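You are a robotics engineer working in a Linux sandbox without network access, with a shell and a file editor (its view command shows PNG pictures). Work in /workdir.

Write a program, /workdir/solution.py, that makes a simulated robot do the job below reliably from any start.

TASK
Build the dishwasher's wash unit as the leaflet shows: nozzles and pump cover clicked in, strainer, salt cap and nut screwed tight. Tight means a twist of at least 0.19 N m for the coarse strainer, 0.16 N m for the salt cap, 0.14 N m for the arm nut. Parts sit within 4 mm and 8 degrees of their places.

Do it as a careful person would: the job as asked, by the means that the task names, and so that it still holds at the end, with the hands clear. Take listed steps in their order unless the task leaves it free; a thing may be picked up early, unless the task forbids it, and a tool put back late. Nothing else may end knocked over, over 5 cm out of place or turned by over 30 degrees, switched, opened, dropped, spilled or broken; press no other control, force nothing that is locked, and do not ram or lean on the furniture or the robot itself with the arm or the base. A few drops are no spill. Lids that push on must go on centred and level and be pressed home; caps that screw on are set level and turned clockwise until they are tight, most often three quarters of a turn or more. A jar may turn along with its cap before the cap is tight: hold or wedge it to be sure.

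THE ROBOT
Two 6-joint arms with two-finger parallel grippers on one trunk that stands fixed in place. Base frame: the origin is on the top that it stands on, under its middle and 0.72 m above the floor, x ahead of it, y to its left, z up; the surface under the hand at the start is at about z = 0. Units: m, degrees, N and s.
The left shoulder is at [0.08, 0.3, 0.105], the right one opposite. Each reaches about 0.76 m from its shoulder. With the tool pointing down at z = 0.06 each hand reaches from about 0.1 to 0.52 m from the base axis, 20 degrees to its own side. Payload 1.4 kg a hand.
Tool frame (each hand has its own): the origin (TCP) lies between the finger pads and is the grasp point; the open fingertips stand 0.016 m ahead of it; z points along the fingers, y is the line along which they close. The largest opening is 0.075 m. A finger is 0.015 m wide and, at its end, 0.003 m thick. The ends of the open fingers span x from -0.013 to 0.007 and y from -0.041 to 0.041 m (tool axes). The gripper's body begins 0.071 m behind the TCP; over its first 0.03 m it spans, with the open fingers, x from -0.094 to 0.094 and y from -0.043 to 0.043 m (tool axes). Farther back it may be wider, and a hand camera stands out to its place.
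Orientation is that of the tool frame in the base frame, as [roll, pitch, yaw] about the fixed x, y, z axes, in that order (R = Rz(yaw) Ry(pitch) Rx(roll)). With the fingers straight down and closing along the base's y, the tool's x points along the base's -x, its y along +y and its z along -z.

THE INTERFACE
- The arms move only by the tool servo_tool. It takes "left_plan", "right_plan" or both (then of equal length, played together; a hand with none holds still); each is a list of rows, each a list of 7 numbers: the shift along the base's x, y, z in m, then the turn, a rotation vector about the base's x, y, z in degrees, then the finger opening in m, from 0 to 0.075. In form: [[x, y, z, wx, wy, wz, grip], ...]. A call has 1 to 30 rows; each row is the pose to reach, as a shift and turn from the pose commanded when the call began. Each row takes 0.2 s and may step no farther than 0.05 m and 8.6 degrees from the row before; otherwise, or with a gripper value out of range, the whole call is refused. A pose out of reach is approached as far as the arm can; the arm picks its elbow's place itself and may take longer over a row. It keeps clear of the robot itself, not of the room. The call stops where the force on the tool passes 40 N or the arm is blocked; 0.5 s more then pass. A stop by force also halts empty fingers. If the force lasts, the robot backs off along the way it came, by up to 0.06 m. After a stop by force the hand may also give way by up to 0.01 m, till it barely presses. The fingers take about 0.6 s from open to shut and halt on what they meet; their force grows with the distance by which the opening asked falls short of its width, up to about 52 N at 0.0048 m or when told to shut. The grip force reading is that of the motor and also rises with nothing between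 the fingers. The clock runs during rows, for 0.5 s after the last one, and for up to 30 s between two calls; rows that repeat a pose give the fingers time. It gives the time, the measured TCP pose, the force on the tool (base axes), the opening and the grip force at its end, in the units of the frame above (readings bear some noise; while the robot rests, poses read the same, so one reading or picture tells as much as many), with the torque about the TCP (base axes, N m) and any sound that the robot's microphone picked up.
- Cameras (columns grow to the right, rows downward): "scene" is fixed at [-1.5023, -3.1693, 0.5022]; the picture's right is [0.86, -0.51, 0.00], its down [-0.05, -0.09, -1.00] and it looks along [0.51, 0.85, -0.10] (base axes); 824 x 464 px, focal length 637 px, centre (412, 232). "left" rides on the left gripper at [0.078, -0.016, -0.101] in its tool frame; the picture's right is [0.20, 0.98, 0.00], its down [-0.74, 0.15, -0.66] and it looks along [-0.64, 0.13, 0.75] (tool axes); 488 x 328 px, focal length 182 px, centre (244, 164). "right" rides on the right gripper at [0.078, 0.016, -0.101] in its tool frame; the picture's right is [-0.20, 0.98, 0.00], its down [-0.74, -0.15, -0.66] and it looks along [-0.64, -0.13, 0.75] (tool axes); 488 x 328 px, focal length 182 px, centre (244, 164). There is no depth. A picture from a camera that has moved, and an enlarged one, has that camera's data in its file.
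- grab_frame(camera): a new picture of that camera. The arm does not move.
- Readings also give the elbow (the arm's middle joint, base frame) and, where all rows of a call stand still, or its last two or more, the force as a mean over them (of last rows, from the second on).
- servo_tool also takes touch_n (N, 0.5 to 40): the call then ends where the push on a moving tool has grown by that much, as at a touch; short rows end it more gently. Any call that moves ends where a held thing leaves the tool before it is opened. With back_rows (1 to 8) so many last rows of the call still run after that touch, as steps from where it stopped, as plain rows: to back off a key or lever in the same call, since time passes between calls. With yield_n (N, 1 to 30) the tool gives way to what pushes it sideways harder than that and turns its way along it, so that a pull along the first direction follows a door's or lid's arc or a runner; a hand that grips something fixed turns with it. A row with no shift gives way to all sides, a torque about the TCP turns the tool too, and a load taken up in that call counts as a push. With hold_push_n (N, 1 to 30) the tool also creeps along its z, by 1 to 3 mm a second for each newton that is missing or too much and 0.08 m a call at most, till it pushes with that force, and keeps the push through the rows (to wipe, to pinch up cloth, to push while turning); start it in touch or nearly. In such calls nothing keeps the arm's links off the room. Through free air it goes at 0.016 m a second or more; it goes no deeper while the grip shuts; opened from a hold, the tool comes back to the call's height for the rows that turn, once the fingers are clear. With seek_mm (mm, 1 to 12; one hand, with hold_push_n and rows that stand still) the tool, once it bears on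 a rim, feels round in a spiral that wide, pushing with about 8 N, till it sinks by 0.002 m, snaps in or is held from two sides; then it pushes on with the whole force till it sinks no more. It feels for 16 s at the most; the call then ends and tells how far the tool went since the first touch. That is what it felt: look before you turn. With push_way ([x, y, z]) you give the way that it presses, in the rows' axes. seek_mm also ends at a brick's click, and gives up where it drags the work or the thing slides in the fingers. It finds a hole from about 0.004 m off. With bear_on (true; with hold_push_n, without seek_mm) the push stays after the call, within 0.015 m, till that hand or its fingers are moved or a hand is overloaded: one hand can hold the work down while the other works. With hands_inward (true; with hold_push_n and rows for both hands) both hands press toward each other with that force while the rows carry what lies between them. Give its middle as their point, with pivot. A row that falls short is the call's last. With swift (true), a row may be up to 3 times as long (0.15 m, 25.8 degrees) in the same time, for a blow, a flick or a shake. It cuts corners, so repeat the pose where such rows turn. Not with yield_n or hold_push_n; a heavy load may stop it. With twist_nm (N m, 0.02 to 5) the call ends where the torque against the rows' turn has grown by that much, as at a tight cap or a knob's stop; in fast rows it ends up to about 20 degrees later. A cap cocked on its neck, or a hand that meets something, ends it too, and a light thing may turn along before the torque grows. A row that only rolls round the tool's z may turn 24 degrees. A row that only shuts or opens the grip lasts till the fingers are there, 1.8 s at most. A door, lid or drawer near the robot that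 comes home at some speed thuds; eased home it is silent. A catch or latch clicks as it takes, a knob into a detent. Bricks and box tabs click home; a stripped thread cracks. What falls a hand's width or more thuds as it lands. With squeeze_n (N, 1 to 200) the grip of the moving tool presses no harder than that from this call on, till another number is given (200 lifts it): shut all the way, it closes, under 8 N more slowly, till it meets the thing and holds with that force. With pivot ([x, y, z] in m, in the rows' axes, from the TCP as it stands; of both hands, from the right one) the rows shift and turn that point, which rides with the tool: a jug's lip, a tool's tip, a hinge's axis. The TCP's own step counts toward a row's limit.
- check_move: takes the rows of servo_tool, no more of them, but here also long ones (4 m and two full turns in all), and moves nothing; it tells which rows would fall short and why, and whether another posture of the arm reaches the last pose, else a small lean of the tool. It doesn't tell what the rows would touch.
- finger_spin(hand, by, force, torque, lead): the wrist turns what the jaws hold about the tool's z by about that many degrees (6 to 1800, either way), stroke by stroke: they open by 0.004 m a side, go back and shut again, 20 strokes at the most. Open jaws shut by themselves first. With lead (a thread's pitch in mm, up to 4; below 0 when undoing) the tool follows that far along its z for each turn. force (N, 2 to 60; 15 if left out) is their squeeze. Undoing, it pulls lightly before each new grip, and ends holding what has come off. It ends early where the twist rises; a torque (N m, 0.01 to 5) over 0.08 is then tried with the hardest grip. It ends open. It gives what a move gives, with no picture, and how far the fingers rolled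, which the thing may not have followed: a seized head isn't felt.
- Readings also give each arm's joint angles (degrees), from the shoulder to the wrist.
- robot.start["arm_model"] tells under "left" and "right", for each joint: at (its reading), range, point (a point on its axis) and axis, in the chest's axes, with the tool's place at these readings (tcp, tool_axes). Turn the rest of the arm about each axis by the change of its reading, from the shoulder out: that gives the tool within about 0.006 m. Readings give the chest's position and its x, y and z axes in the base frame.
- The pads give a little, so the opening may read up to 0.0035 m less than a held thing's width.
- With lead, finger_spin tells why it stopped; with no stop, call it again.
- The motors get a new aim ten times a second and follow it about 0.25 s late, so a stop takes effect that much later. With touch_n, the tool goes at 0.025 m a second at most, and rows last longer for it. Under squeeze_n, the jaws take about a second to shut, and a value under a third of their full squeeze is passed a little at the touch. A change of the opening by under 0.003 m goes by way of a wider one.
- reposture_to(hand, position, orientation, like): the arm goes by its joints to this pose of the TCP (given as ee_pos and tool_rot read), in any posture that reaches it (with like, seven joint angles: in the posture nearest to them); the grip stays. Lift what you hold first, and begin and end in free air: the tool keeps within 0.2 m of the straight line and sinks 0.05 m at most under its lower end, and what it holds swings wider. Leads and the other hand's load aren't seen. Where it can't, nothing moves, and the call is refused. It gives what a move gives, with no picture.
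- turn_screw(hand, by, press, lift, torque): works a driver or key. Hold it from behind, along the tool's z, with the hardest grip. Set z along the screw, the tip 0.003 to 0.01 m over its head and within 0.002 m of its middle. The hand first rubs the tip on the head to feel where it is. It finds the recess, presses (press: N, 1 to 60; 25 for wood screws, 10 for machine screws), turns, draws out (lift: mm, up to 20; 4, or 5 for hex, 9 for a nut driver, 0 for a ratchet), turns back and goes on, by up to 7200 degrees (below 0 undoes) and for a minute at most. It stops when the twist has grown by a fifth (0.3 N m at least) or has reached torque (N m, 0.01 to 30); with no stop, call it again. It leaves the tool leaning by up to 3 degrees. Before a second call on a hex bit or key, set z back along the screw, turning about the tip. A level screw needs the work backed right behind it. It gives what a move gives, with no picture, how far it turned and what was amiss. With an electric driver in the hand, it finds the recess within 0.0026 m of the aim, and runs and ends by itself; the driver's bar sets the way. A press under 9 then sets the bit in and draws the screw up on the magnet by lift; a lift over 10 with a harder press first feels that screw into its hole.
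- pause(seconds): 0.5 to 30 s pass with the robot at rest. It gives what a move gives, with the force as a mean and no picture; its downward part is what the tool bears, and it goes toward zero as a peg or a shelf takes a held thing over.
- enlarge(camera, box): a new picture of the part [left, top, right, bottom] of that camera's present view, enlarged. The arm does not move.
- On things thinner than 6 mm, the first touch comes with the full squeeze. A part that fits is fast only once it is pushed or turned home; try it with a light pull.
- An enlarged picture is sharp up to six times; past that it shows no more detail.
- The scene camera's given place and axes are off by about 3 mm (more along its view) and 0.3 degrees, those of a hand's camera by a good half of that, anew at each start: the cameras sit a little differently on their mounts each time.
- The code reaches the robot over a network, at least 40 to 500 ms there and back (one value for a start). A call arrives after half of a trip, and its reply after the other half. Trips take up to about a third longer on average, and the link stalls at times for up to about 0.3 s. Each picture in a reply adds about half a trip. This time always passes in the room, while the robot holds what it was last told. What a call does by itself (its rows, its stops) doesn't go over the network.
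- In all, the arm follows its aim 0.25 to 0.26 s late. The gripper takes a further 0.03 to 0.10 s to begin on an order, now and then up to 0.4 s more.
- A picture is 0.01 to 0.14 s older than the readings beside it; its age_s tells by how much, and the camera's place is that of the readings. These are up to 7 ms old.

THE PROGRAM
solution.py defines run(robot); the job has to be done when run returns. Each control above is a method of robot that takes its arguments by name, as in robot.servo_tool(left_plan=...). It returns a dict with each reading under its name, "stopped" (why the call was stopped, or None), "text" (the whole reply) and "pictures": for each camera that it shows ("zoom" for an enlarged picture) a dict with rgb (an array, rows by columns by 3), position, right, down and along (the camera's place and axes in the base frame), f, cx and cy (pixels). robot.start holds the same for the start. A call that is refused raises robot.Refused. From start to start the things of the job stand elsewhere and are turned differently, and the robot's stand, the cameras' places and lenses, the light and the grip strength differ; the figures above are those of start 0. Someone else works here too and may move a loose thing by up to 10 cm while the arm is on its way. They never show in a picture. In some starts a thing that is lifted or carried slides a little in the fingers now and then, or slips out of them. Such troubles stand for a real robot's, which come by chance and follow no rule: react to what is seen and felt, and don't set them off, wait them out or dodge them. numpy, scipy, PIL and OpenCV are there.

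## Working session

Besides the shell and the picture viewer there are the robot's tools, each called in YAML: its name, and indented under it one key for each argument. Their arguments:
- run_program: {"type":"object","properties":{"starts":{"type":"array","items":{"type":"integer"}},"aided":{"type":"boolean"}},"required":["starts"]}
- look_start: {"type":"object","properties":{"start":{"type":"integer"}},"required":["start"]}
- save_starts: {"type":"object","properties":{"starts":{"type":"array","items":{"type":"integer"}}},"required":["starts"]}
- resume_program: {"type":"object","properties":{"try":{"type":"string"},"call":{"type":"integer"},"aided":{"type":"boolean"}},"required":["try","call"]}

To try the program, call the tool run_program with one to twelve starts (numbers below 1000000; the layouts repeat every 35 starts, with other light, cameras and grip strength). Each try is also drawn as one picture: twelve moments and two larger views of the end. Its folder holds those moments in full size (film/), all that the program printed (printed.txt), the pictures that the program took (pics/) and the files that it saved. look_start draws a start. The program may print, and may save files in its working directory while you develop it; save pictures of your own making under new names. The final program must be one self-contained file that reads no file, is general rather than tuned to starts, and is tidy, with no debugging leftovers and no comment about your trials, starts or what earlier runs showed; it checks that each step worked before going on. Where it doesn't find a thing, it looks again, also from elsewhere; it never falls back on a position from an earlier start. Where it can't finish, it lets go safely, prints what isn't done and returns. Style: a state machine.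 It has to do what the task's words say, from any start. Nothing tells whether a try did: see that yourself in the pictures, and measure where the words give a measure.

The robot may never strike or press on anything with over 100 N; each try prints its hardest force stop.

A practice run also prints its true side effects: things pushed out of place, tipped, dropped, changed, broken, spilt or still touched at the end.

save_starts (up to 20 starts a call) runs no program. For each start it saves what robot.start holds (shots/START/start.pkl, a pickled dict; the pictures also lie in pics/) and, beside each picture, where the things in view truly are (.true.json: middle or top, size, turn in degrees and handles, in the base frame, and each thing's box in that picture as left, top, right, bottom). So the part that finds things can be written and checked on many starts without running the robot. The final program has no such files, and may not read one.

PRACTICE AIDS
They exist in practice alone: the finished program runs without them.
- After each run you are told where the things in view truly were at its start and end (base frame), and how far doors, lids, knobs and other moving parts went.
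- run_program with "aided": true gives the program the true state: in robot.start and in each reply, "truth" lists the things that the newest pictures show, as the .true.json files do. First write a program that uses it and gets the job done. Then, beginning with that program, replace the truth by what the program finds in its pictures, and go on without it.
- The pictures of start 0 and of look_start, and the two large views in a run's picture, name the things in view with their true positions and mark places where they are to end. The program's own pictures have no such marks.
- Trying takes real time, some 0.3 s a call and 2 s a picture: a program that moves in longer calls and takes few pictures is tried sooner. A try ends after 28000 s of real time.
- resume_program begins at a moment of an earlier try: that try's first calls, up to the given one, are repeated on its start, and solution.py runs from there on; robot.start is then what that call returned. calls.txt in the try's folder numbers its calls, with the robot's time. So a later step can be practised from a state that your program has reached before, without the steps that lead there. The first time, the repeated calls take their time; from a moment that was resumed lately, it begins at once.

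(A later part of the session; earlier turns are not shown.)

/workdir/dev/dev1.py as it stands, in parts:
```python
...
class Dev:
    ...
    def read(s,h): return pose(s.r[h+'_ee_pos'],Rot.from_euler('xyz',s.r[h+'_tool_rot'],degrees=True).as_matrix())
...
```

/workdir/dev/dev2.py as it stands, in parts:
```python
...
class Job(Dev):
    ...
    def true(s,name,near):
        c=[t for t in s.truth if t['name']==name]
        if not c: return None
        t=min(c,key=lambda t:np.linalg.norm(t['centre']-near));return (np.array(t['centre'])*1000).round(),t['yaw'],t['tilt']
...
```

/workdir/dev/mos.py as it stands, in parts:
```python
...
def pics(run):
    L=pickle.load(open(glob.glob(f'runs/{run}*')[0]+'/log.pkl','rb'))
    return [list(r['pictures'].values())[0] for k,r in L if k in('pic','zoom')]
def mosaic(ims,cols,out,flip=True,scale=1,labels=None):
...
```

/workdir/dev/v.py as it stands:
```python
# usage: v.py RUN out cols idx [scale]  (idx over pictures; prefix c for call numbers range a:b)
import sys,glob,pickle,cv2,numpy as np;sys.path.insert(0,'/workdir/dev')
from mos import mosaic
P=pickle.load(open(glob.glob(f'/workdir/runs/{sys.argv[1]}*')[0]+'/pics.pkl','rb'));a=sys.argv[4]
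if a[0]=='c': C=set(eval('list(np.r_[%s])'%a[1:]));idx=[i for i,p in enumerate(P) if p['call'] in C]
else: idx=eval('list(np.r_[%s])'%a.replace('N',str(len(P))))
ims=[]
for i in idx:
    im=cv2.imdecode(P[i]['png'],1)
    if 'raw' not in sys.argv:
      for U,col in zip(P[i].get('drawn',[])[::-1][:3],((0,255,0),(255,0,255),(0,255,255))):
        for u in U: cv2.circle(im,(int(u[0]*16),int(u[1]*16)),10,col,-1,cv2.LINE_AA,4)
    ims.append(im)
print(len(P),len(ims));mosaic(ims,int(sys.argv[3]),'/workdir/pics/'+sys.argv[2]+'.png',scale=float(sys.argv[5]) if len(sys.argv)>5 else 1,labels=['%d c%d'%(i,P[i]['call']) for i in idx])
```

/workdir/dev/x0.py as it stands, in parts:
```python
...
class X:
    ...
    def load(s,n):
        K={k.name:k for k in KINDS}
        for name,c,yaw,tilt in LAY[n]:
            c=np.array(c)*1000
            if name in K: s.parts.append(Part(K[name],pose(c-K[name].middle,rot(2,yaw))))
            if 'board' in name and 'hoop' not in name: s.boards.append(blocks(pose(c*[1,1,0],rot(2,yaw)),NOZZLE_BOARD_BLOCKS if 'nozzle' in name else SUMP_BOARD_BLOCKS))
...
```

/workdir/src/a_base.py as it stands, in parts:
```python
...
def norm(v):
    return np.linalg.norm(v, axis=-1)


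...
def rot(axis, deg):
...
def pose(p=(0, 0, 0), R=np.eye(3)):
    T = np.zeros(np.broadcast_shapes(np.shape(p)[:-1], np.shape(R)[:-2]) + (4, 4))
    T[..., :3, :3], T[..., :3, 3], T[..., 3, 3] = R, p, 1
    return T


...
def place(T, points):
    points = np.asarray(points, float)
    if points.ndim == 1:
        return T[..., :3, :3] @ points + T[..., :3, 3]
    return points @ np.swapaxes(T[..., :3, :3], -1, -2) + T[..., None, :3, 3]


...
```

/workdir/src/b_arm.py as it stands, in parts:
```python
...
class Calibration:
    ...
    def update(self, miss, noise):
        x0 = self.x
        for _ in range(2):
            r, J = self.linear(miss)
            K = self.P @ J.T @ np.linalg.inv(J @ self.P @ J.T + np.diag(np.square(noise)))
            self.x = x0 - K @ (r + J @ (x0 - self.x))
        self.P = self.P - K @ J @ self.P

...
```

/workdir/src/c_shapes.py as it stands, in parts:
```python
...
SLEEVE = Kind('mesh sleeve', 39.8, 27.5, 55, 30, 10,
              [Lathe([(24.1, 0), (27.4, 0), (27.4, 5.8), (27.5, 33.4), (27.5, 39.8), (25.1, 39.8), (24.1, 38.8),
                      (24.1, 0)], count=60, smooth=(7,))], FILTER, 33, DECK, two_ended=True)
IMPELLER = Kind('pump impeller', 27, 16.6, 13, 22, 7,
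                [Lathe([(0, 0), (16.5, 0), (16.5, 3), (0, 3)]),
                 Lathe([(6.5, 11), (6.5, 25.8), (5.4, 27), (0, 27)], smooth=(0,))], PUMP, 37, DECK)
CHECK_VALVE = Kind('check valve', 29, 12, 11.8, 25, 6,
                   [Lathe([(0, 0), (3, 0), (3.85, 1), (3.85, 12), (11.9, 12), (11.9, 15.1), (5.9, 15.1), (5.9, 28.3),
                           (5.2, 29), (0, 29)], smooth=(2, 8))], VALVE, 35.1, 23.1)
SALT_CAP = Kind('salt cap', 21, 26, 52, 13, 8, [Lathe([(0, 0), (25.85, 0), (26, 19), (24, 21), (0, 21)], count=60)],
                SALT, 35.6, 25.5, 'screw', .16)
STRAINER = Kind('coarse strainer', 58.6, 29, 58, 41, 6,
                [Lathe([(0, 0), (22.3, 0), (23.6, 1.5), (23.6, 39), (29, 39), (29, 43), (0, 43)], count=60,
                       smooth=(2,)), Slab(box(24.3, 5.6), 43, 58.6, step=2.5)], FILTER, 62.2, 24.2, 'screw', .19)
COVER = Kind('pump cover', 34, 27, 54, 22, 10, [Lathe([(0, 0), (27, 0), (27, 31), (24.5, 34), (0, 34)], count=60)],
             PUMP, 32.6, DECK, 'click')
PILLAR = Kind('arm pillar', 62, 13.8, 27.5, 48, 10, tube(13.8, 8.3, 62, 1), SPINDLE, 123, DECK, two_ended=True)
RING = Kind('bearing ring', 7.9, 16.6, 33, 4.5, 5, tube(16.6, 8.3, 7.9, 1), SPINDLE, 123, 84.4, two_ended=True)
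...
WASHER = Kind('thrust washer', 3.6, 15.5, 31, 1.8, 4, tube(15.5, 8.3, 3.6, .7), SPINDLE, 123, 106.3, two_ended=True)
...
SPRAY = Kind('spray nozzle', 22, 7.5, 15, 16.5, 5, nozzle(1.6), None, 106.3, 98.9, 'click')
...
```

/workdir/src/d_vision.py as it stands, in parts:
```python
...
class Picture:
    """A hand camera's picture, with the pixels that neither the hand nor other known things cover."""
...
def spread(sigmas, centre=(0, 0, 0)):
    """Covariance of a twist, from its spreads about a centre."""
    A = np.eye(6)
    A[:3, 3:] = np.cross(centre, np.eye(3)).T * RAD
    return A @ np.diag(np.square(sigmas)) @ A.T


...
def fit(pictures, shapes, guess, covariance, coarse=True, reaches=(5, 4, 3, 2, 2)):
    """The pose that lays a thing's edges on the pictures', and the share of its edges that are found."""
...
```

```bash
cd /workdir; cat runs/025_start11/printed.txt | head -60; python dev/v.py 025_start11 a 3 c276:297; cat dev/mos.py; ls start0/pics runs/025_start11
```

```text
255|398 plan wash arm right lean 25.00 head 180.00 0.17 0.07
255|398 travel right cost 1.0 top 132
257|402 pick fit 0.89 [-1.6 -0.4  1.1 -0.3 -0.2 -0.1] ([445.0, -30.0, 19.0], -90.0, 0, 257)
261|409 shut [444.3 -32.4  26.5] F [-0.4 -0.   0.2] T [0.01, -0.03, -0.01] o 47.5 60.20
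263|410 held 0.86 move [ 0.2 -0.3 -0.6] [-0.6  0.   0.5] at [-0.8 -0.7  6.9]
263|410 head 52.50 0.14 ok [  0.    7.5  15.   22.5  30.   37.5  45.   52.5  60.   67.5  75.   82.5  90.   97.5 105.  112.5 120.  127.5 330.  337.5 345.  352.5]
263|410 travel right cost 1.7 top 171
265|415 held 0.91 move [0.1 0.  0.1] [-0.2  0.1  0.1] at [-0.7 -0.7  7. ]
267|415 seat 0.86 [-1.   2.3 -0.5]
269|419 near foot [ -0.4  -0.3 126. ] tilt [-0.3 -0.2] head 52.3 [275.7 -41.4 138.5] F [ 1.6  1.4 -1.6] T [0.0, 0.03, 0.01] o 47.5 59.40
270|421 in foot [ -0.2  -0.7 119.1] tilt [-0.  -0.1] head 52.3 [275.9 -41.8 131.7] F [-1.7 -0.2 -1.1] T [-0.02, 0.02, 0.0] o 47.5 59.60
271|423 down foot [ 0.3 -0.5 93.4] tilt [0. 0.] head 52.3 [276.5 -41.6 106. ] F [ 0.2 -0.4  3.5] T [0.02, 0.08, -0.03] o 47.5 59.70
274|426 true ([280.0, -40.0, 99.0], -128.0, 0, 274) want [279.  -38.8  98.8] plate ([280.0, -40.0, 62.0], -91.0, 0, 274)
274|426 STATE arm 274
275|426 plan thrust washer right lean 5.00 head 15.00 0.20 19.02
275|426 travel right cost 3.3 top 160
277|434 pick fit 0.65 [ 1.   1.9  5.2  0.3 -0.7  0. ] ([350.0, -380.0, 18.0], -90.0, 0, 277)
280|439 shut [ 352.3 -381.    35.5] F [ 1.1 -0.2  0.6] T [-0.02, 0.08, 0.02] o 30.6 59.60
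282|440 held 0.69 move [0.1 0.2 0.1] [-0.2  0.3  0. ] at [ 1.4 -0.3 12.4]
282|440 head 52.50 19.40 ok [45.  52.5 60. ]
282|440 travel right cost 4.2 top 162
284|447 held 0.73 move [-0.  0. -0.] [-0.1 -0.   0. ] at [ 1.4 -0.3 12.4]
286|447 seat 0.86 [-1.   1.9 -0.6]
290|453 near foot [  0.1   0.3 127.2] tilt [-0.1  0. ] head 52.4 [279.1 -38.5 140.8] F [ 0.5 -0.3  2.5] T [-0.01, -0.05, -0.02] o 30.6 59.80
291|455 in foot [  0.2   0.3 126.6] tilt [-0.7 -0.8] head 52.6 [279.  -38.6 140.3] F [2.1 1.4 8.8] T [-0.07, -0.01, -0.02] o 30.6 60.00
292|472  # servo_tool  the right tool went since the first touch: [0.0007, -0.0002, -0.0004]
292|472 sought foot [  1.6   0.  126.2] tilt [-0.3 -1.1] head 52.2 [280.4 -39.  139.9] F [-0.1 -0.   9.1] T [-0.1, 0.03, 0.03] o 30.6 59.90
293|474 down foot [  0.5   0.5 125.6] tilt [-1.4 -1.3] head 52.7 [279.1 -38.5 139.3] F [-0.  -0.2 17. ] T [-0.06, 0.08, -0.02] o 30.6 60.40
296|477 true ([284.0, -38.0, 119.0], 30.0, 50, 296) want [279.  -39.2 107.5] plate ([280.0, -40.0, 62.0], -91.0, 0, 296)
296|477 STATE washer 296
297|477 plan arm nut right lean 0.00 head 180.00 2.64 2.81
297|477 travel right cost 3.3 top 192
298|486  # servo_tool stopped in row 24 (right hand): the arm was blocked (arm near the robot's body); the commanded pose is now the measured one 
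Traceback (most recent call last):
  File "solution.py", line 1014, in run
    k=NUT;d.pick(h,d.part(k),d.target(k),squeeze=200,lean=0);d.inhand(h);d.hover(h,d.target(k));d.descend(h,extra=-4)
          ~~~~~~^^^^^^^^^^^^^^^^^^^^^^^^^^^^^^^^^^^^^^^^^^^^
  File "solution.py", line 937, in pick
    h.travel(pose(UP*30)@T,s.room(h),75)
    ~~~~~~~~^^^^^^^^^^^^^^^^^^^^^^^^^^^^
  File "solution.py", line 879, in travel
    raise Trouble(f"the {self.name} hand was stopped: {reply['stopped']}")
<run_path>.Trouble: the right hand was stopped: stopped in row 24 (right hand): the arm was blocked (arm near the robot's body); the commanded pose is now the measured one
12 6
import pickle,cv2,numpy as np,sys,glob
# usage: mos.py run out cols idx...   (index among pictures of log)
def pics(run):
    L=pickle.load(open(glob.glob(f'runs/{run}*')[0]+'/log.pkl','rb'))
    return [list(r['pictures'].values())[0] for k,r in L if k in('pic','zoom')]
def mosaic(ims,cols,out,flip=True,scale=1,labels=None):
    ims=[np.ascontiguousarray(i[::-1,::-1,::-1] if flip else i[:,:,::-1]) for i in ims]
    H=max(i.shape[0] for i in ims);W=max(i.shape[1] for i in ims)
    o=[]
    for k,i in enumerate(ims):
        b=np.zeros((H,W,3),np.uint8);b[:i.shape[0],:i.shape[1]]=i
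        if scale!=1:b=cv2.resize(b,None,fx=scale,fy=scale,interpolation=cv2.INTER_AREA if scale<1 else cv2.INTER_CUBIC)
        if labels is not None: cv2.putText(b,str(labels[k]),(3,14),0,0.5,(0,255,255),1)
        o.append(b)
    while len(o)%cols:o.append(o[0]*0)
    cv2.imwrite(out,np.vstack([np.hstack(o[i:i+cols]) for i in range(0,len(o),cols)]))
if __name__=='__main__':
    P=pics(sys.argv[1]);idx=eval('list(np.r_[%s])'%sys.argv[4].replace('N',str(len(P))));print(len(P))
    mosaic([P[i]['rgb'] for i in idx],int(sys.argv[3]),'pics/'+sys.argv[2]+'.png',scale=float(sys.argv[5]) if len(sys.argv)>5 else 1,labels=idx)
runs/025_start11:
calls.txt
film
film.png
pics
pics.pkl
printed.txt
solution.py
state_arm.pkl
state_washer.pkl

start0/pics:
000_left.json
000_left.png
000_right.json
000_right.png
000_scene.json
000_scene.png
```

View /workdir/pics/a.png

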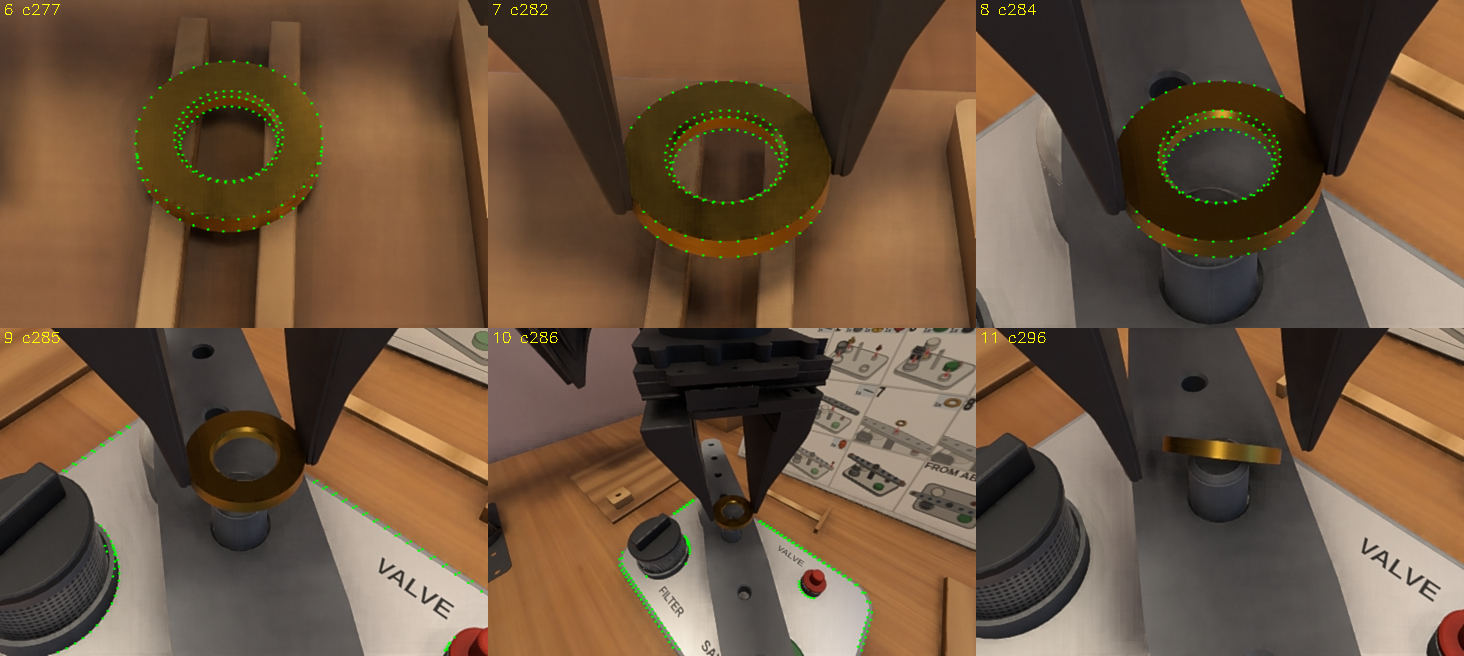

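```bash
cd /workdir; ls shots | head -3; ls shots/11 shots/11/pics; python - <<'E'
import json,glob
seen={}
for f in sorted(glob.glob('shots/*/pics/*.true.json')):
    J=json.load(open(f))
    T=J if isinstance(J,list) else J.get('things',J)
    for t in T:
        if t.get('tilt',0)==0 and t['name'] not in seen: seen[t['name']]=t
for n,t in seen.items(): print(n,{k:v for k,v in t.items() if k not in('name','box')})
E
cat dev/dev2.py | head -40; grep -h "pick fit\|plan \|near foot\|held" runs/01[5-9]_start11/printed.txt runs/02[0-4]_start11/printed.txt | cut -c1-170 | head -90
```

```text
0
1
10
shots/11:
pics
start.pkl

shots/11/pics:
000_left.json
000_left.png
000_left.true.json
000_right.json
000_right.png
000_right.true.json
000_scene.json
000_scene.png
000_scene.true.json
sump plate {'centre': [0.338, 0.007, 0.062], 'size': [0.27, 0.176, 0.123], 'yaw': -87.0, 'tilt': 0, 'foot_top_z': [0.0, 0.123]}
mesh sleeve {'centre': [0.572, 0.288, 0.02], 'size': [0.055, 0.055, 0.04], 'yaw': 169.0, 'tilt': 0, 'foot_top_z': [0.0, 0.04]}
arm pillar {'centre': [0.369, 0.237, 0.039], 'size': [0.027, 0.027, 0.062], 'yaw': 144.0, 'tilt': 0, 'foot_top_z': [0.008, 0.07]}
bearing ring {'centre': [0.383, -0.307, 0.02], 'size': [0.033, 0.033, 0.008], 'yaw': -91.0, 'tilt': 0, 'foot_top_z': [0.016, 0.024]}
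wash arm {'centre': [0.501, -0.012, 0.019], 'size': [0.36, 0.048, 0.014], 'yaw': -85.0, 'tilt': 0, 'foot_top_z': [0.012, 0.026]}
thrust washer {'centre': [0.382, -0.397, 0.018], 'size': [0.031, 0.031, 0.004], 'yaw': -91.0, 'tilt': 0, 'foot_top_z': [0.016, 0.02]}
pump cover {'centre': [0.343, 0.328, 0.025], 'size': [0.054, 0.054, 0.034], 'yaw': 146.0, 'tilt': 0, 'foot_top_z': [0.008, 0.042]}
salt cap {'centre': [0.476, 0.361, 0.019], 'size': [0.052, 0.052, 0.021], 'yaw': 24.0, 'tilt': 0, 'foot_top_z': [0.008, 0.029]}
arm nut {'centre': [0.524, -0.405, 0.011], 'size': [0.034, 0.034, 0.021], 'yaw': 95.0, 'tilt': 0, 'foot_top_z': [0.0, 0.021]}
spray nozzle {'centre': [0.362, -0.25, 0.011], 'size': [0.015, 0.015, 0.022], 'yaw': 36.0, 'tilt': 0, 'foot_top_z': [0.0, 0.022]}
drive nozzle {'centre': [0.42, -0.27, 0.019], 'size': [0.015, 0.015, 0.022], 'yaw': -5.0, 'tilt': 0, 'foot_top_z': [0.008, 0.03]}
sump board {'centre': [0.391, 0.3, 0.012], 'size': [0.21, 0.25, 0.024], 'yaw': -90.0, 'tilt': 0, 'foot_top_z': [0.0, 0.024]}
nozzle board {'centre': [0.362, -0.352, 0.01], 'size': [0.19, 0.25, 0.02], 'yaw': -91.0, 'tilt': 0, 'foot_top_z': [0.0, 0.02]}
check valve {'centre': [0.361, 0.254, 0.023], 'size': [0.024, 0.024, 0.029], 'yaw': 83.0, 'tilt': 0, 'foot_top_z': [0.008, 0.037]}
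pump impeller {'centre': [0.326, 0.197, 0.022], 'size': [0.034, 0.033, 0.027], 'yaw': 45.0, 'tilt': 0, 'foot_top_z': [0.008, 0.035]}
coarse strainer {'centre': [0.402, 0.661, 0.03], 'size': [0.058, 0.058, 0.059], 'yaw': -171.0, 'tilt': 0, 'foot_top_z': [0.0, 0.059]}
tall hoop {'centre': [0.3, -0.39, 0.064], 'size': [0.006, 0.104, 0.109], 'yaw': -90.0, 'tilt': 0, 'foot_top_z': [0.01, 0.119]}
cutlery holder {'centre': [0.43, -0.435, 0.051], 'size': [0.054, 0.107, 0.085], 'yaw': 0.0, 'tilt': 0, 'foot_top_z': [0.008, 0.093]}
low hoop {'centre': [0.3, -0.424, 0.048], 'size': [0.006, 0.104, 0.076], 'yaw': -90.0, 'tilt': 0, 'foot_top_z': [0.01, 0.086]}
arm rest {'centre': [0.495, 0.17, 0.006], 'size': [0.126, 0.06, 0.012], 'yaw': -90.0, 'tilt': 0, 'foot_top_z': [0.0, 0.012]}
wash unit leaflet {'centre': [0.673, -0.223, 0.133], 'size': [0.42, 0.193, 0.265], 'yaw': -87.0, 'tilt': 0, 'foot_top_z': [0.0, 0.265]}
def box(a,b): return [(a,b),(-a,b),(-a,-b),(a,-b)]
def tube(R,r,h,c,n=40): return [Lathe([(r,0),(R,0),(R,h),(r+c,h),(r,h-c),(r,0)],n=n,skip=(5,))]
def nozzle(dot): return [Lathe([(0,0),(3.2,0),(3.8,.8),(3.8,7.4),(7.5,7.4),(7.5,18.6),(5,22),(dot,22),(0,22)],n=30,skip=(2,))]
HOLES=(48,86,124,162)
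def hole(x,r,n): return Lathe([(r+1,14),(r,13),(r,0)],(x,0),n,skip=(0,2))
class Pierced(Slab):
    def hides(s,P,eye): return Slab.hides(s,P,eye)&(P[:,2]<.0125)
ARMO=[(180,8),(172,14.3),(30,24),(-30,24),(-172,14.3),(-180,8),(-180,-8),(-172,-14.3),(-30,-24),(30,-24),(172,-14.3),(180,-8)]
PARTS={
'check valve':dict(h=29,R=12,w=11.8,tip=16.5,m=[Lathe([(0,0),(3,0),(3.85,1),(3.85,12),(11.9,12),(11.9,15.1),(5.9,15.1),(5.9,28.3),(5.2,29),(0,29)],skip=(2,8))]),
'pump impeller':dict(h=27,R=16.6,w=13,tip=13,m=[Lathe([(0,0),(16.5,0),(16.5,3),(0,3)],skip=(2,)),Lathe([(6.5,11),(6.5,25.8),(5.4,27),(0,27)],skip=(0,))]),
'mesh sleeve':dict(h=40,R=27.5,w=55,tip=20,m=[Lathe([(24.1,0),(27.4,0),(27.4,5.8),(27.5,33.4),(27.5,39.8),(25.1,39.8),(24.1,38.8),(24.1,0)],n=60,skip=(7,))]),
'arm pillar':dict(h=62,R=13.8,w=27.5,tip=40,m=tube(13.8,8.3,62,1)),
'bearing ring':dict(h=8,R=16.5,w=33,tip=0,m=tube(16.6,8.3,7.9,1)),
'thrust washer':dict(h=4,R=15.5,w=31,tip=-2,m=tube(15.5,8.3,3.6,.7)),
'pump cover':dict(h=34,R=27,w=54,tip=12,m=[Lathe([(0,0),(27,0),(27,31),(24.5,34),(0,34)],n=60)]),
'coarse strainer':dict(h=59,R=29,w=11.5,tip=45,m=[Lathe([(0,0),(22.3,0),(23.6,1.5),(23.6,39),(29,39),(29,43),(0,43)],n=60,skip=(2,)),Slab(box(24.3,5.6),43,58.6,per=[20,5,20,5])]),
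'salt cap':dict(h=21,R=26,w=52,tip=3,m=[Lathe([(0,0),(25.85,0),(26,19),(24,21),(0,21)],n=60)]),
'arm nut':dict(h=21,R=16.7,w=33.4,tip=2,m=[Lathe([(0,0),(16.7,0),(16.7,14.1),(15.5,17.8),(7.2,21.3),(0,21.5)],skip=(4,))]),
'spray nozzle':dict(h=22,R=7.5,w=15,tip=9,m=nozzle(1.6)),'drive nozzle':dict(h=22,R=7.5,w=15,tip=9,m=nozzle(2.7)),
'wash arm':dict(h=14,R=24,w=48,tip=-2,m=[Pierced(ARMO,0,14),hole(0,8.3,32)]+[hole(k*x,4.1,16) for x in HOLES for k in(1,-1)])}
def spread(T,sd):
    return np.diag(np.array(sd,float)*MMDEG)
def adj(CT):
    R=CT[:3,:3];t=CT[:3,3];A=np.zeros((6,6));A[:3,:3]=A[3:,3:]=R;A[:3,3:]=np.cross(t,R.T).T;return A
def fit(pics,model,T0,sd,centre=(0,0,0),coarse=True,Ls=(5,4,3,2,2),seed=0):
    """T0: pose in the frame of the pictures' T; sd about `centre` in its own axes"""
    Cn=pose(centre);A=adj(Cn)@np.diag(np.array(sd,float)*MMDEG);T=T0;sc=0
    if coarse:
        p=pics[0];CT=inv(p.T)@T0;T,sc=search2(p,model,CT@Cn,np.array(sd)*MMDEG,inv(Cn));T=p.T@T@inv(Cn)
    I=np.linalg.inv(A@A.T+1e-14*np.eye(6))*2
    for L in Ls:
        J=[];E=[];W=[]
        for p in pics:
            CT=inv(p.T)@T;P,Q,n,k=seen(p,model,CT)
            if len(P)==0: continue
            e,w=match(p,Q,n,L);go=p.jac(Q,n)@CT[:3,:3];J.append(np.c_[go,np.cross(P,go)]);E.append(e);W.append(w)
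        if not J: return T,0
        J=np.vstack(J);e=np.concatenate(E);w=np.concatenate(W);x=log6(inv(T0)@T);d=np.zeros(6)
        for _ in range(4):
held mesh sleeve q 0.07 move [-0.9 -0.2 -0.1] [-0.8  0.2  0. ] at [-0.3  1.   9.2] [-0.008 -0.017 -1.   ]
held mesh sleeve q 0.20 move [-0.1 -0.2 -0.1] [ 4.4  6.5 -0.1] at [-0.4  0.8  9. ] [-0.121  0.061 -0.991]
held pump impeller q 0.11 move [-1.7 -1.1 -0.6] [-0.4 -0.8 -0. ] at [ 0.7 -0.8 62.4] [ 0.009 -0.001 -1.   ]
held pump impeller q 0.17 move [-2.8 -0.1 -1.6] [0.4 4.5 0. ] at [-2.2 -0.9 60.8] [-0.07   0.005 -0.998]
held check valve q 0.61 move [ 0.6  0.4 -1.2] [-2.5 -4.   0.9] at [ 1.1 -0.6  7.6] [-0.272 -0.041 -0.961]
held check valve q 0.46 move [-0.4  0.1  0.4] [-0.2  0.7  0. ] at [ 0.7 -0.5  8. ] [-0.284 -0.045 -0.958]
21|34 plan pump impeller left lean 0.00 head 202.50 0.08 0.49
23|38 pick fit 0.029418815 [-0.8  0.1  0.3  0.2 -0.1  0. ] None
21|34 plan pump impeller left lean 0.00 head 202.50 0.08 0.49
23|38 pick fit 0.03 [-0.7  0.3  0.2  0.2 -0.   0. ] None
26|41 plan pump impeller left lean 0.00 head 165.00 0.03 0.49
28|45 pick fit 0.69 [ 1.9  1.4  2.6 -0.1 -0.8 -0. ] ([60.0, 118.0, 14.0], 146.0, 0, 28)
33|52 held 0.74 move [-0.7 -0.4  0.6] [-1.  -0.1  0. ] at [-0.7 -0.3  8.8]
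35|56 held 0.84 move [ 1.5 -0.1 -2.3] [ 1.2 -1.8  0. ] at [ 0.8 -0.4  6.6]
39|60 near foot [-0.6  0.1 40.6] tilt [0.3 0.5] head 22.6 [326.8  34.1  68.3] F [ 0.1 -0.8  0.6] T [-0.01, 0.01, 0.03] o 12.6 22.00
44|66 plan mesh sleeve left lean 15.00 head 157.50 0.03 0.01
46|71 pick fit 0.73 [ 4.5  1.3 -0.1 -0.2 -0.5  0. ] ([242.0, 323.0, 28.0], 152.0, 0, 46)
52|79 held 0.71 move [-0.7 -0.8  0.2] [-0.1  0.1  0. ] at [-2.2 -0.1  6.2]
54|83 held 0.70 move [-0.  -0.   0.1] [ 0.3 -0.1 -0.1] at [-2.2 -0.2  6.2]
58|88 near foot [-0.1  0.8 34.3] tilt [ 0.  -0.2] head -59.7 [237.7  45.1  70. ] F [ 0.4 -1.   0.1] T [0.01, -0.01, 0.0] o 54.1 22.60
63|93 plan check valve left lean 20.00 head 180.00 0.00 0.19
65|98 pick fit 0.62 [ 5.2  0.9 -2.  -0.5 -1.4 -0. ] ([311.0, 364.0, 23.0], 161.0, 0, 65)
71|106 held 0.65 move [-0.8 -0.2  1.3] [ 0.2 -6.1 -0.1] at [-2.   0.1 11.2]
73|111 held 0.70 move [ 0.2 -0.2 -0.4] [-1.1 -0.9  0.3] at [-1.8 -0.2 10.8]
79|117 near foot [-0.2  0.2 38.8] tilt [-0.1  0.2] head -37.7 [ 322.3 -114.    74.2] F [ 0.6  1.4 -1.1] T [-0.01, -0.02, 0.03] o 10.9 22.00
84|122 plan coarse strainer left lean 0.00 head 112.50 0.13 0.31
86|128 pick fit 0.58 [ 2.9  0.4 -4.3 -0.6 -0.3  0.9] ([433.0, 364.0, 38.0], -177.0, 0, 86)
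91|134 held 0.49 move [-0.9 -0.2 -0.9] [-0.2  1.   0.5] at [-1.3 -0.1  9.3]
93|139 held 0.60 move [ 0.3  0.2 -0.4] [0.1 0.3 0.3] at [-1.   0.1  9. ]
97|143 near foot [ 0.1  0.2 65.1] tilt [ 0.1 -0.1] head 14.9 [238.4  41.3 114.9] F [-0.4 -0.1  0.6] T [0.02, -0.02, -0.03] o 56.9 21.10
131|201  # servo_tool stopped in row 3 (left hand): the held thing left the tool; the commanded pose is now the measured one stopped in row 3 (left hand): the held thing 
146|211 plan salt cap left lean 15.00 head 180.00 0.08 0.21
148|217 pick fit 0.66 [ 1.8  2.5 -2.9  0.  -1.3  0. ] ([381.0, 281.0, 19.0], 147.0, 0, 148)
153|224 held 0.80 move [-0.8  0.1 -0.4] [-0.3 -0.8  0.1] at [-1.1  0.1  6.9]
155|229 held 0.70 move [-0.  0.  0.] [ 0.3 -0.3 -0.1] at [-1.2  0.2  6.9]
159|233 near foot [-0.2  0.4 39. ] tilt [-0. -0.] head -67.5 [ 235.8 -119.7   59.6] F [-0.5 -0.6 -0.4] T [0.04, 0.0, -0.04] o 50.9 20.60
190|298 plan pump cover left lean 15.00 head 180.00 0.00 0.02
192|304 pick fit 0.73 [-1.5  0.1  0.6  0.1 -0.8 -0. ] ([125.0, 79.0, 17.0], 41.0, 0, 192)
197|310 held 0.85 move [-0.6  0.1 -0.5] [-0.5  0.1  0.1] at [-1.8  0.   5.3]
199|316 held 0.78 move [-0.   0.1  0.1] [ 0.2 -0.1 -0. ] at [-1.8  0.1  5.4]
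202|319 near foot [-0.6  0.4 36.2] tilt [ 0.1 -0. ] head -37.6 [324.2  35.9  62.4] F [ 0.5 -1.5 -0.2] T [0.04, 0.04, -0.02] o 52.7 34.90
217|339 plan arm pillar left lean 25.00 head 315.00 0.08 0.21
219|344 pick fit 0.78 [-2.4  2.3 -2.5  0.5 -0.5  0. ] ([532.0, 266.0, 31.0], 56.0, 0, 219)
224|351 held 0.78 move [-0.3  0.7  0.4] [-0.4 -0.   0.2] at [-2.2  0.   5.7]
226|356 held 0.88 move [ 1.6 -0.1  3.5] [ 0.2 -0.4 -0.1] at [-0.6 -0.   9.2]
231|361 near foot [  0.2   0.2 125.8] tilt [-0.2 -0.1] head -60.1 [277.5 -37.3 181.4] F [ 0.3  0.9 -0.8] T [0.01, 0.03, -0.03] o 26.9 24.10
237|374 plan bearing ring right lean 15.00 head 157.50 0.05 0.26
239|378 pick fit 0.78 [ 1.5  1.1  4.   0.1 -0.2  0. ] ([350.0, -290.0, 20.0], -90.0, 0, 239)
244|385 held 0.67 move [ 0.8 -1.1  0.1] [ 0.3  0.1 -0.1] at [ 1.5 -0.5 12. ]
246|390 held 0.64 move [ 0. -0. -0.] [-0.1 -0.   0. ] at [ 1.5 -0.5 12. ]
250|394 near foot [ -0.4  -0.  125. ] tilt [0.3 0.4] head 45.1 [278.  -40.7 141.3] F [-1.4 -0.8 -0.5] T [-0.02, 0.01, 0.04] o 32.7 23.80
255|398 plan wash arm right lean 20.00 head 180.00 0.10 0.16
257|402 pick fit 0.92 [-1.5 -0.6  0.9 -0.2 -0.2 -0.1] ([445.0, -30.0, 19.0], -90.0, 0, 257)
263|411 held 0.87 move [-0.8 -0.4  0.1] [-1.  -0.   0.4] at [-1.9 -0.8  7.9]
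265|415 held 0.87 move [-0.  0.  0.] [ 0.1 -0.  -0. ] at [-1.9 -0.8  7.9]
269|419 near foot [  0.2  -0.  126.6] tilt [-0.2  0.1] head 52.5 [276.  -42.2 140.2] F [-0.4 -0.2 -1. ] T [0.0, 0.03, -0.06] o 47.5 24.10
274|426 plan thrust washer right lean 5.00 head 15.00 0.09 20.68
276|433 pick fit 0.60 [ 1.1  1.6  5.5  0.3 -0.6  0. ] ([350.0, -380.0, 18.0], -90.0, 0, 276)
281|440 held 0.69 move [ 0.7 -0.8  0.2] [-0.3  0.2  0. ] at [ 2.1 -0.3 11.6]
283|446 held 0.72 move [ 0.1  0.  -0.1] [-0.1  0.1  0. ] at [ 2.1 -0.3 11.5]
289|452 near foot [  0.4  -0.2 127.2] tilt [-0.6 -0.5] head 52.5 [279.5 -38.8 140.1] F [0.8 0.4 3.1] T [-0.03, 0.0, 0.02] o 30.9 23.10
297|458 plan arm nut right lean -15.00 head 315.00 0.49 0.46
297|458 plan arm nut right lean -15.00 head 315.00 0.49 0.46
299|458 plan arm nut right lean -15.00 head 195.00 16.18 0.46
301|468 pick fit 0.74 [-3.3 -1.3  2.2 -0.3  0.3 -0. ] ([138.0, -386.0, 11.0], 88.0, 0, 301)
306|475 held 0.72 move [ 0.3 -0.7 -0.4] [-0.5  0.4 -0.2] at [-0.3 -0.6  9.1]
309|487 held 0.70 move [-0.1  0.   0.1] [-0.2 -0.2 -0. ] at [-0.4 -0.6  9.2]
315|493 near foot [  0.5  -1.8 129. ] tilt [-0.6  0.1] head 164.9 [275.6 -42.5 146.6] F [-1.5 -1.8  6.8] T [-0.07, 0.03, -0.04] o 33.2 22.80
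359|586  # servo_tool stopped in row 1 (right hand): the held thing left the tool; the commanded pose is now the measured one 
468|799 plan spray nozzle right lean -15.00 head 82.50 0.56 1.97
470|804 pick fit 0.67 [ 2.7  0.8  1.4  0.2 -0.4  0.8] ([321.0, -481.0, 11.0], -30.0, 0, 470)
475|811 held 0.81 move [ 0.  -0.   0.2] [ 1.2 -0.8 -1.2] at [ 0.9 -1.  10. ]
477|817 held 0.77 move [-0.  -0.1  0. ] [ 0.9  0.4 -0.8] at [ 0.9 -1.1 10. ]
482|822 near foot [  0.    0.2 109.1] tilt [-0.1 -0.2] head -52.8 [252.7 -82.4 132.4] F [0.4 1.  0.3] T [0.01, -0.01, 0.01] o 13.6 35.90
497|842 plan drive nozzle right lean 10.00 head 352.50 0.24 1.66
499|848 pick fit 0.77 [ 3.2 -1.1  1.5 -0.5 -1.2 -0. ] ([467.0, -295.0, 11.0], 9.0, 0, 499)
505|856 held 0.76 move [-0.4 -1.   0.2] [-0.1  0.8  0. ] at [-0.9 -0.9  9.4]
507|861 held 0.75 move [-0.3 -0.1  0.4] [ 0.1  0.2 -0. ] at [-1.3 -0.9  9.8]
511|865 near foot [ -0.6  -0.2 108.8] tilt [ 0.2 -0. ] head 44.8 [ 175.3 -166.5  130.9] F [0.5 1.7 1. ] T [0.0, -0.02, 0.03] o 13.4 38.10
```

```bash
cd /workdir; grep -H "true (\|down foot\|seat " runs/01[5-9]_start11/printed.txt runs/02[0-5]_start11/printed.txt | sed 's/runs\///; s/_start11\/printed.txt//' | cut -c1-150; ls runs
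```

```text
015:seat q 0.89 [-2.1 -0.4  0.5] [ 0.1  0.1 -0.2]
015:true (array([317., 264.,  28.]), 156.0, 0) foot [239.   41.2  33.5] [0.28, -0.041, 0.062] -91.0 0
015:seat q 0.84 [-1.9  1.2 -0.3] [ 0.2  0.1 -0. ]
015:seat q 0.82 [-1.  0. -0.] [0.1 0.1 0.2]
015:true (array([ 327., -116.,   39.]), 89.0, 0) foot [ 326.  -116.7   35.1] [0.28, -0.041, 0.062] -91.0 0
018:37|56 seat 0.87 [-2.6 -0.2 -0.9]
018:40|63 down foot [-1.5 -1.4 25.5] tilt [0.5 0.5] head 22.6 [326.   32.7  53.1] F [ 0.7 -1.   4.6] T [0.06, -0.01, 0.02] o 12.6 22.10
018:43|66 true ([329.0, 34.0, 36.0], -142.0, 0, 43) want [326.5  33.1  35. ] plate ([280.0, -41.0, 62.0], -91.0, 0, 43)
018:56|83 seat 0.83 [-1.7 -0.4  0.3]
018:59|90 down foot [-0.6 -0.2 23. ] tilt [-0.1  0.2] head -59.7 [237.1  44.4  58.7] F [-0.7  0.4  3.1] T [0.05, -0.01, -0.02] o 54.1 22.50
018:62|93 true ([242.0, 41.0, 42.0], 142.0, 0, 62) want [239.5  41.1  42.6] plate ([280.0, -41.0, 62.0], -91.0, 0, 62)
018:75|111 seat 0.82 [-1.3 -0.4  0.3]
018:80|119 down foot [-0.2 -0.2 23.8] tilt [0.1 0.1] head -37.7 [ 322.4 -114.5   59.2] F [ 1.  -1.9  2.7] T [0.04, 0.01, -0.02] o 10.9 21.80
018:83|122 true ([327.0, -116.0, 39.0], 143.0, 0, 83) want [ 325.6 -117.1   37.9] plate ([280.0, -41.0, 62.0], -91.0, 0, 83)
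018:95|139 seat 0.94 [-1.8  0.  -0.1]
018:98|147 down foot [-0.4 -1.1 27.1] tilt [-0.2  0.4] head 15.4 [237.6  40.4  76.9] F [ 0.3 -1.3  2.4] T [0.29, 0.07, 0.0] o 56.7 20.90
021:145|211 true ([241.0, 42.0, 54.0], 7.0, 0, 145) want [239.3  41.6  52.4] plate ([280.0, -41.0, 62.0], -91.0, 0, 145)
021:157|229 seat 0.83 [-1.6 -0.2  1.1]
021:160|235 down foot [ 0.2  0.  35. ] tilt [-0.1  0.5] head -67.5 [ 236.2 -119.9   55.6] F [0.  0.7 5. ] T [-0.01, 0.1, -0.01] o 50.9 21.40
021:189|298 true ([238.0, -122.0, 36.0], 59.0, 0, 189) want [ 237.2 -122.6   34. ] plate ([280.0, -41.0, 62.0], -91.0, 0, 189)
021:201|316 seat 0.90 [-1.8  0.4 -0.6]
021:203|321 down foot [ 0.2 -0.7 25.1] tilt [-0.2  0.3] head -37.2 [324.8  34.9  51.3] F [-0.1  0.1  0.5] T [0.0, 0.04, -0.02] o 52.7 35.10
021:216|339 true ([329.0, 34.0, 39.0], 142.0, 0, 216) want [327.3  33.7  38.8] plate ([280.0, -41.0, 62.0], -91.0, 0, 216)
021:228|356 seat 0.91 [-0.5 -0.3 -0.5]
021:232|367 down foot [-0.6 -0.2 23.2] tilt [-0.  0.] head -60.0 [276.8 -37.6  78.8] F [-0.5  0.2  1.5] T [0.04, -0.05, 0.01] o 26.9 24.30
021:235|370 true ([280.0, -41.0, 53.0], -15.0, 0, 235) want [279.5 -41.3  52.9] plate ([280.0, -41.0, 62.0], -91.0, 0, 235)
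021:248|390 seat 0.86 [-0.1  1.1 -0.2]
021:251|397 down foot [-1.2 -1.5 86.3] tilt [ 0.1 -0.2] head 45.0 [277.1 -42.4 102.6] F [0.  0.8 4. ] T [-0.05, -0.01, 0.03] o 32.7 23.50
021:254|400 true ([280.0, -41.0, 88.0], -112.0, 0, 254) want [279.9 -39.9  88.1] plate ([280.0, -41.0, 62.0], -91.0, 0, 254)
022:267|415 seat 0.89 [-0.8  1.9 -0.2]
022:270|423 down foot [-0.3 -0.1 93.4] tilt [-0.1 -0.4] head 52.5 [275.5 -42.3 107. ] F [-1.  -0.4 -0.5] T [-0.02, 0.02, 0.01] o 47.5 23.50
022:273|426 true ([280.0, -40.0, 99.0], -128.0, 0, 273) want [279.2 -39.2  99.1] plate ([280.0, -40.0, 62.0], -91.0, 0, 273)
022:285|446 seat 0.84 [-1.   1.5 -0.6]
022:290|455 down foot [ -2.3  -1.3 110.2] tilt [ 0.1 -0.2] head 52.1 [277.  -39.8 123. ] F [ 0.  -0.1  6.1] T [0.02, 0.03, 0.0] o 30.9 22.80
022:293|458 true ([280.0, -41.0, 108.0], 36.0, 0, 293) want [279.  -39.5 107.5] plate ([280.0, -40.0, 62.0], -91.0, 0, 293)
024:311|487 seat 0.78 [-2.6  0.4 -1.3]
024:316|495 down foot [  4.3   0.2 128.2] tilt [-2.3 -0.6] head 165.0 [278.8 -40.7 145.7] F [-3.3 -1.4 13.6] T [-0.08, 0.1, 0.02] o 33.2 22.20
024:467|799 true ([421.0, -111.0, 11.0], 176.0, 180, 467) want [277.4 -40.6 119.3] plate ([280.0, -40.0, 62.0], -91.0, 0, 467)
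024:479|817 seat 0.90 [ 0.2 -3.2 -0.7]
024:483|824 down foot [  0.   -0.3 102.5] tilt [-0.1 -0.1] head -52.3 [252.7 -82.9 125.8] F [-0.4 -0.3  1.8] T [-0.03, 0.0, 0.01] o 13.6 36.10
024:496|842 true ([250.0, -78.0, 112.0], -134.0, 3, 496) want [249.9 -80.2 109.2] plate ([280.0, -40.0, 62.0], -91.0, 0, 496)
024:509|861 seat 0.84 [-0.8  2.  -1.9]
024:512|867 down foot [ 0.1  0.1 99.8] tilt [-0.1  0.2] head 45.0 [ 175.8 -166.2  121.8] F [ 0.3 -0.1  2.2] T [0.0, 0.05, 0.0] o 13.4 37.90
024:525|885 true ([179.0, -166.0, 97.0], 53.0, 2, 522) want [ 178.6 -164.8  108. ] plate ([280.0, -40.0, 62.0], -91.0, 0, 525)
025:267|415 seat 0.86 [-1.   2.3 -0.5]
025:271|423 down foot [ 0.3 -0.5 93.4] tilt [0. 0.] head 52.3 [276.5 -41.6 106. ] F [ 0.2 -0.4  3.5] T [0.02, 0.08, -0.03] o 47.5 59.70
025:274|426 true ([280.0, -40.0, 99.0], -128.0, 0, 274) want [279.  -38.8  98.8] plate ([280.0, -40.0, 62.0], -91.0, 0, 274)
025:286|447 seat 0.86 [-1.   1.9 -0.6]
025:293|474 down foot [  0.5   0.5 125.6] tilt [-1.4 -1.3] head 52.7 [279.1 -38.5 139.3] F [-0.  -0.2 17. ] T [-0.06, 0.08, -0.02] o 30.6 60.40
025:296|477 true ([284.0, -38.0, 119.0], 30.0, 50, 296) want [279.  -39.2 107.5] plate ([280.0, -40.0, 62.0], -91.0, 0, 296)
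002_start1
004_start0
005_start0
006_start0
007_start0
008_start0
008_start1
008_start15
009_start0
009_start1
009_start10
009_start11
009_start2
009_start3
009_start4
009_start5
009_start6
009_start7
009_start8
009_start9
010_start12
010_start13
010_start14
010_start15
010_start16
010_start17
010_start18
010_start19
010_start20
010_start21
010_start22
010_start23
011_start24
011_start25
011_start26
011_start27
011_start28
011_start29
011_start30
011_start31
011_start32
011_start33
011_start34
012_start0
012_start18
012_start2
013_start0
014_start11
015_start11
016_start11
017_start11
018_start11
019_start11
020_start11
021_start11
022_start11
023_start11
024_start11
025_start11
```

```bash
cd /workdir; cat > dev/off.py <<'E'
# offline helpers: exec(open('dev/off.py').read())
import glob,pickle,sys
for _f in sorted(glob.glob('/workdir/src/[a-z]_*.py')): exec(compile(open(_f).read(),_f,'exec'))
np.set_printoptions(precision=2,suppress=True,linewidth=220)
def log(*a): print(*[np.round(x,1) if isinstance(x,np.ndarray) else '%.2f'%x if isinstance(x,(float,np.floating)) else x for x in a])
sys.path.insert(0,'/workdir/dev')
from mos import mosaic
def revive(d):
    p=Picture.__new__(Picture);p.__dict__.update({k:v for k,v in d.items() if k not in('png','free','shape','drawn')})
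    p.rgb=cv2.imdecode(d['png'],1);p.free=np.unpackbits(d['free'])[:d['shape'][0]*d['shape'][1]].reshape(d['shape']).astype(bool)
    p.smooth=cv2.GaussianBlur(p.rgb.astype(np.float32),(0,0),.6);p.fields={};return p
_C={}
def pic(run,call):
    if run not in _C: _C[run]=pickle.load(open(glob.glob(f'/workdir/runs/{run}*')[0]+'/pics.pkl','rb'))
    return revive([d for d in _C[run] if d['call']==call][0])
def drawn(p):
    im=p.rgb.copy()
    for U,col in zip(p.__dict__.get('drawn',[])[::-1][:3],((0,255,0),(255,0,255),(0,255,255))):
        for u in U: cv2.circle(im,(int(u[0]*16),int(u[1]*16)),10,col,-1,cv2.LINE_AA,4)
    return im
def sheet(ps,cols=3,name='a',scale=1,labels=None): mosaic([drawn(p) if hasattr(p,'rgb') else p for p in ps],cols,f'/workdir/pics/{name}.png',scale=scale,labels=labels)
E
cat > dev/t.py <<'E'
exec(open('dev/off.py').read())
S=[('018',43,IMPELLER,[326.5,33.1,36]),('018',62,SLEEVE,[239.5,41.1,42.3]),('018',83,CHECK_VALVE,[325.6,-117.1,39]),('021',145,STRAINER,[239.3,41.6,53.6]),('021',189,SALT_CAP,[237.2,-122.6,36]),
('021',216,COVER,[327.3,33.7,39]),('021',235,PILLAR,[279.5,-41.3,53]),('021',254,RING,[279.9,-39.9,88.1]),('022',293,WASHER,[279,-39.5,107.8]),('024',496,SPRAY,[249.9,-80.2,112])]
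ps=[]
for run,c,k,w in S:
    p=pic(run,c);w=np.array(w);G=pose(w-k.middle,rot(2,7))
    T,q=fit([p],k.shapes,G,spread((3,3,3,.5,.5,20 if k is STRAINER else 1),k.middle));m=place(T,k.middle);ray=w-p.pose[:3,3];d=norm(ray)
    al=(m-w)@ray/d;log(k.name,q,'dist',d,'along',al,'perp',m-w-al*ray/d,'scale %.3f'%(d/(d+al)),'R -> %.2f'%(k.radius*d/(d+al)));ps.append(p)
sheet(ps,4,scale=.8)
E
python dev/t.py
```

```text
pump impeller 0.74 dist 163.02 along -2.30 perp [-0.6  0.3 -0.2] scale 1.014 R -> 16.84
mesh sleeve 0.68 dist 162.13 along -0.72 perp [ 0.2 -0.3  0.3] scale 1.004 R -> 27.62
check valve 0.63 dist 170.40 along -1.76 perp [-1.1 -0.8 -0.4] scale 1.010 R -> 12.12
coarse strainer 0.67 dist 172.32 along 0.79 perp [-0.3 -0.6 -0.3] scale 0.995 R -> 28.87
salt cap 0.76 dist 157.96 along -0.30 perp [ 0.  -0.7  0.2] scale 1.002 R -> 26.05
pump cover 0.73 dist 139.24 along 0.77 perp [-0.2 -0.2 -0.1] scale 0.995 R -> 26.85
arm pillar 0.64 dist 164.85 along -1.28 perp [-0.2 -0.1  0. ] scale 1.008 R -> 13.91
bearing ring 0.55 dist 160.69 along -3.63 perp [ 0.2 -0.1  0.1] scale 1.023 R -> 16.98
thrust washer 0.50 dist 157.88 along -4.32 perp [0.1 0.2 0.1] scale 1.028 R -> 15.94
spray nozzle 0.60 dist 143.84 along 0.93 perp [-0.4  1.  -0.3] scale 0.994 R -> 7.45
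```

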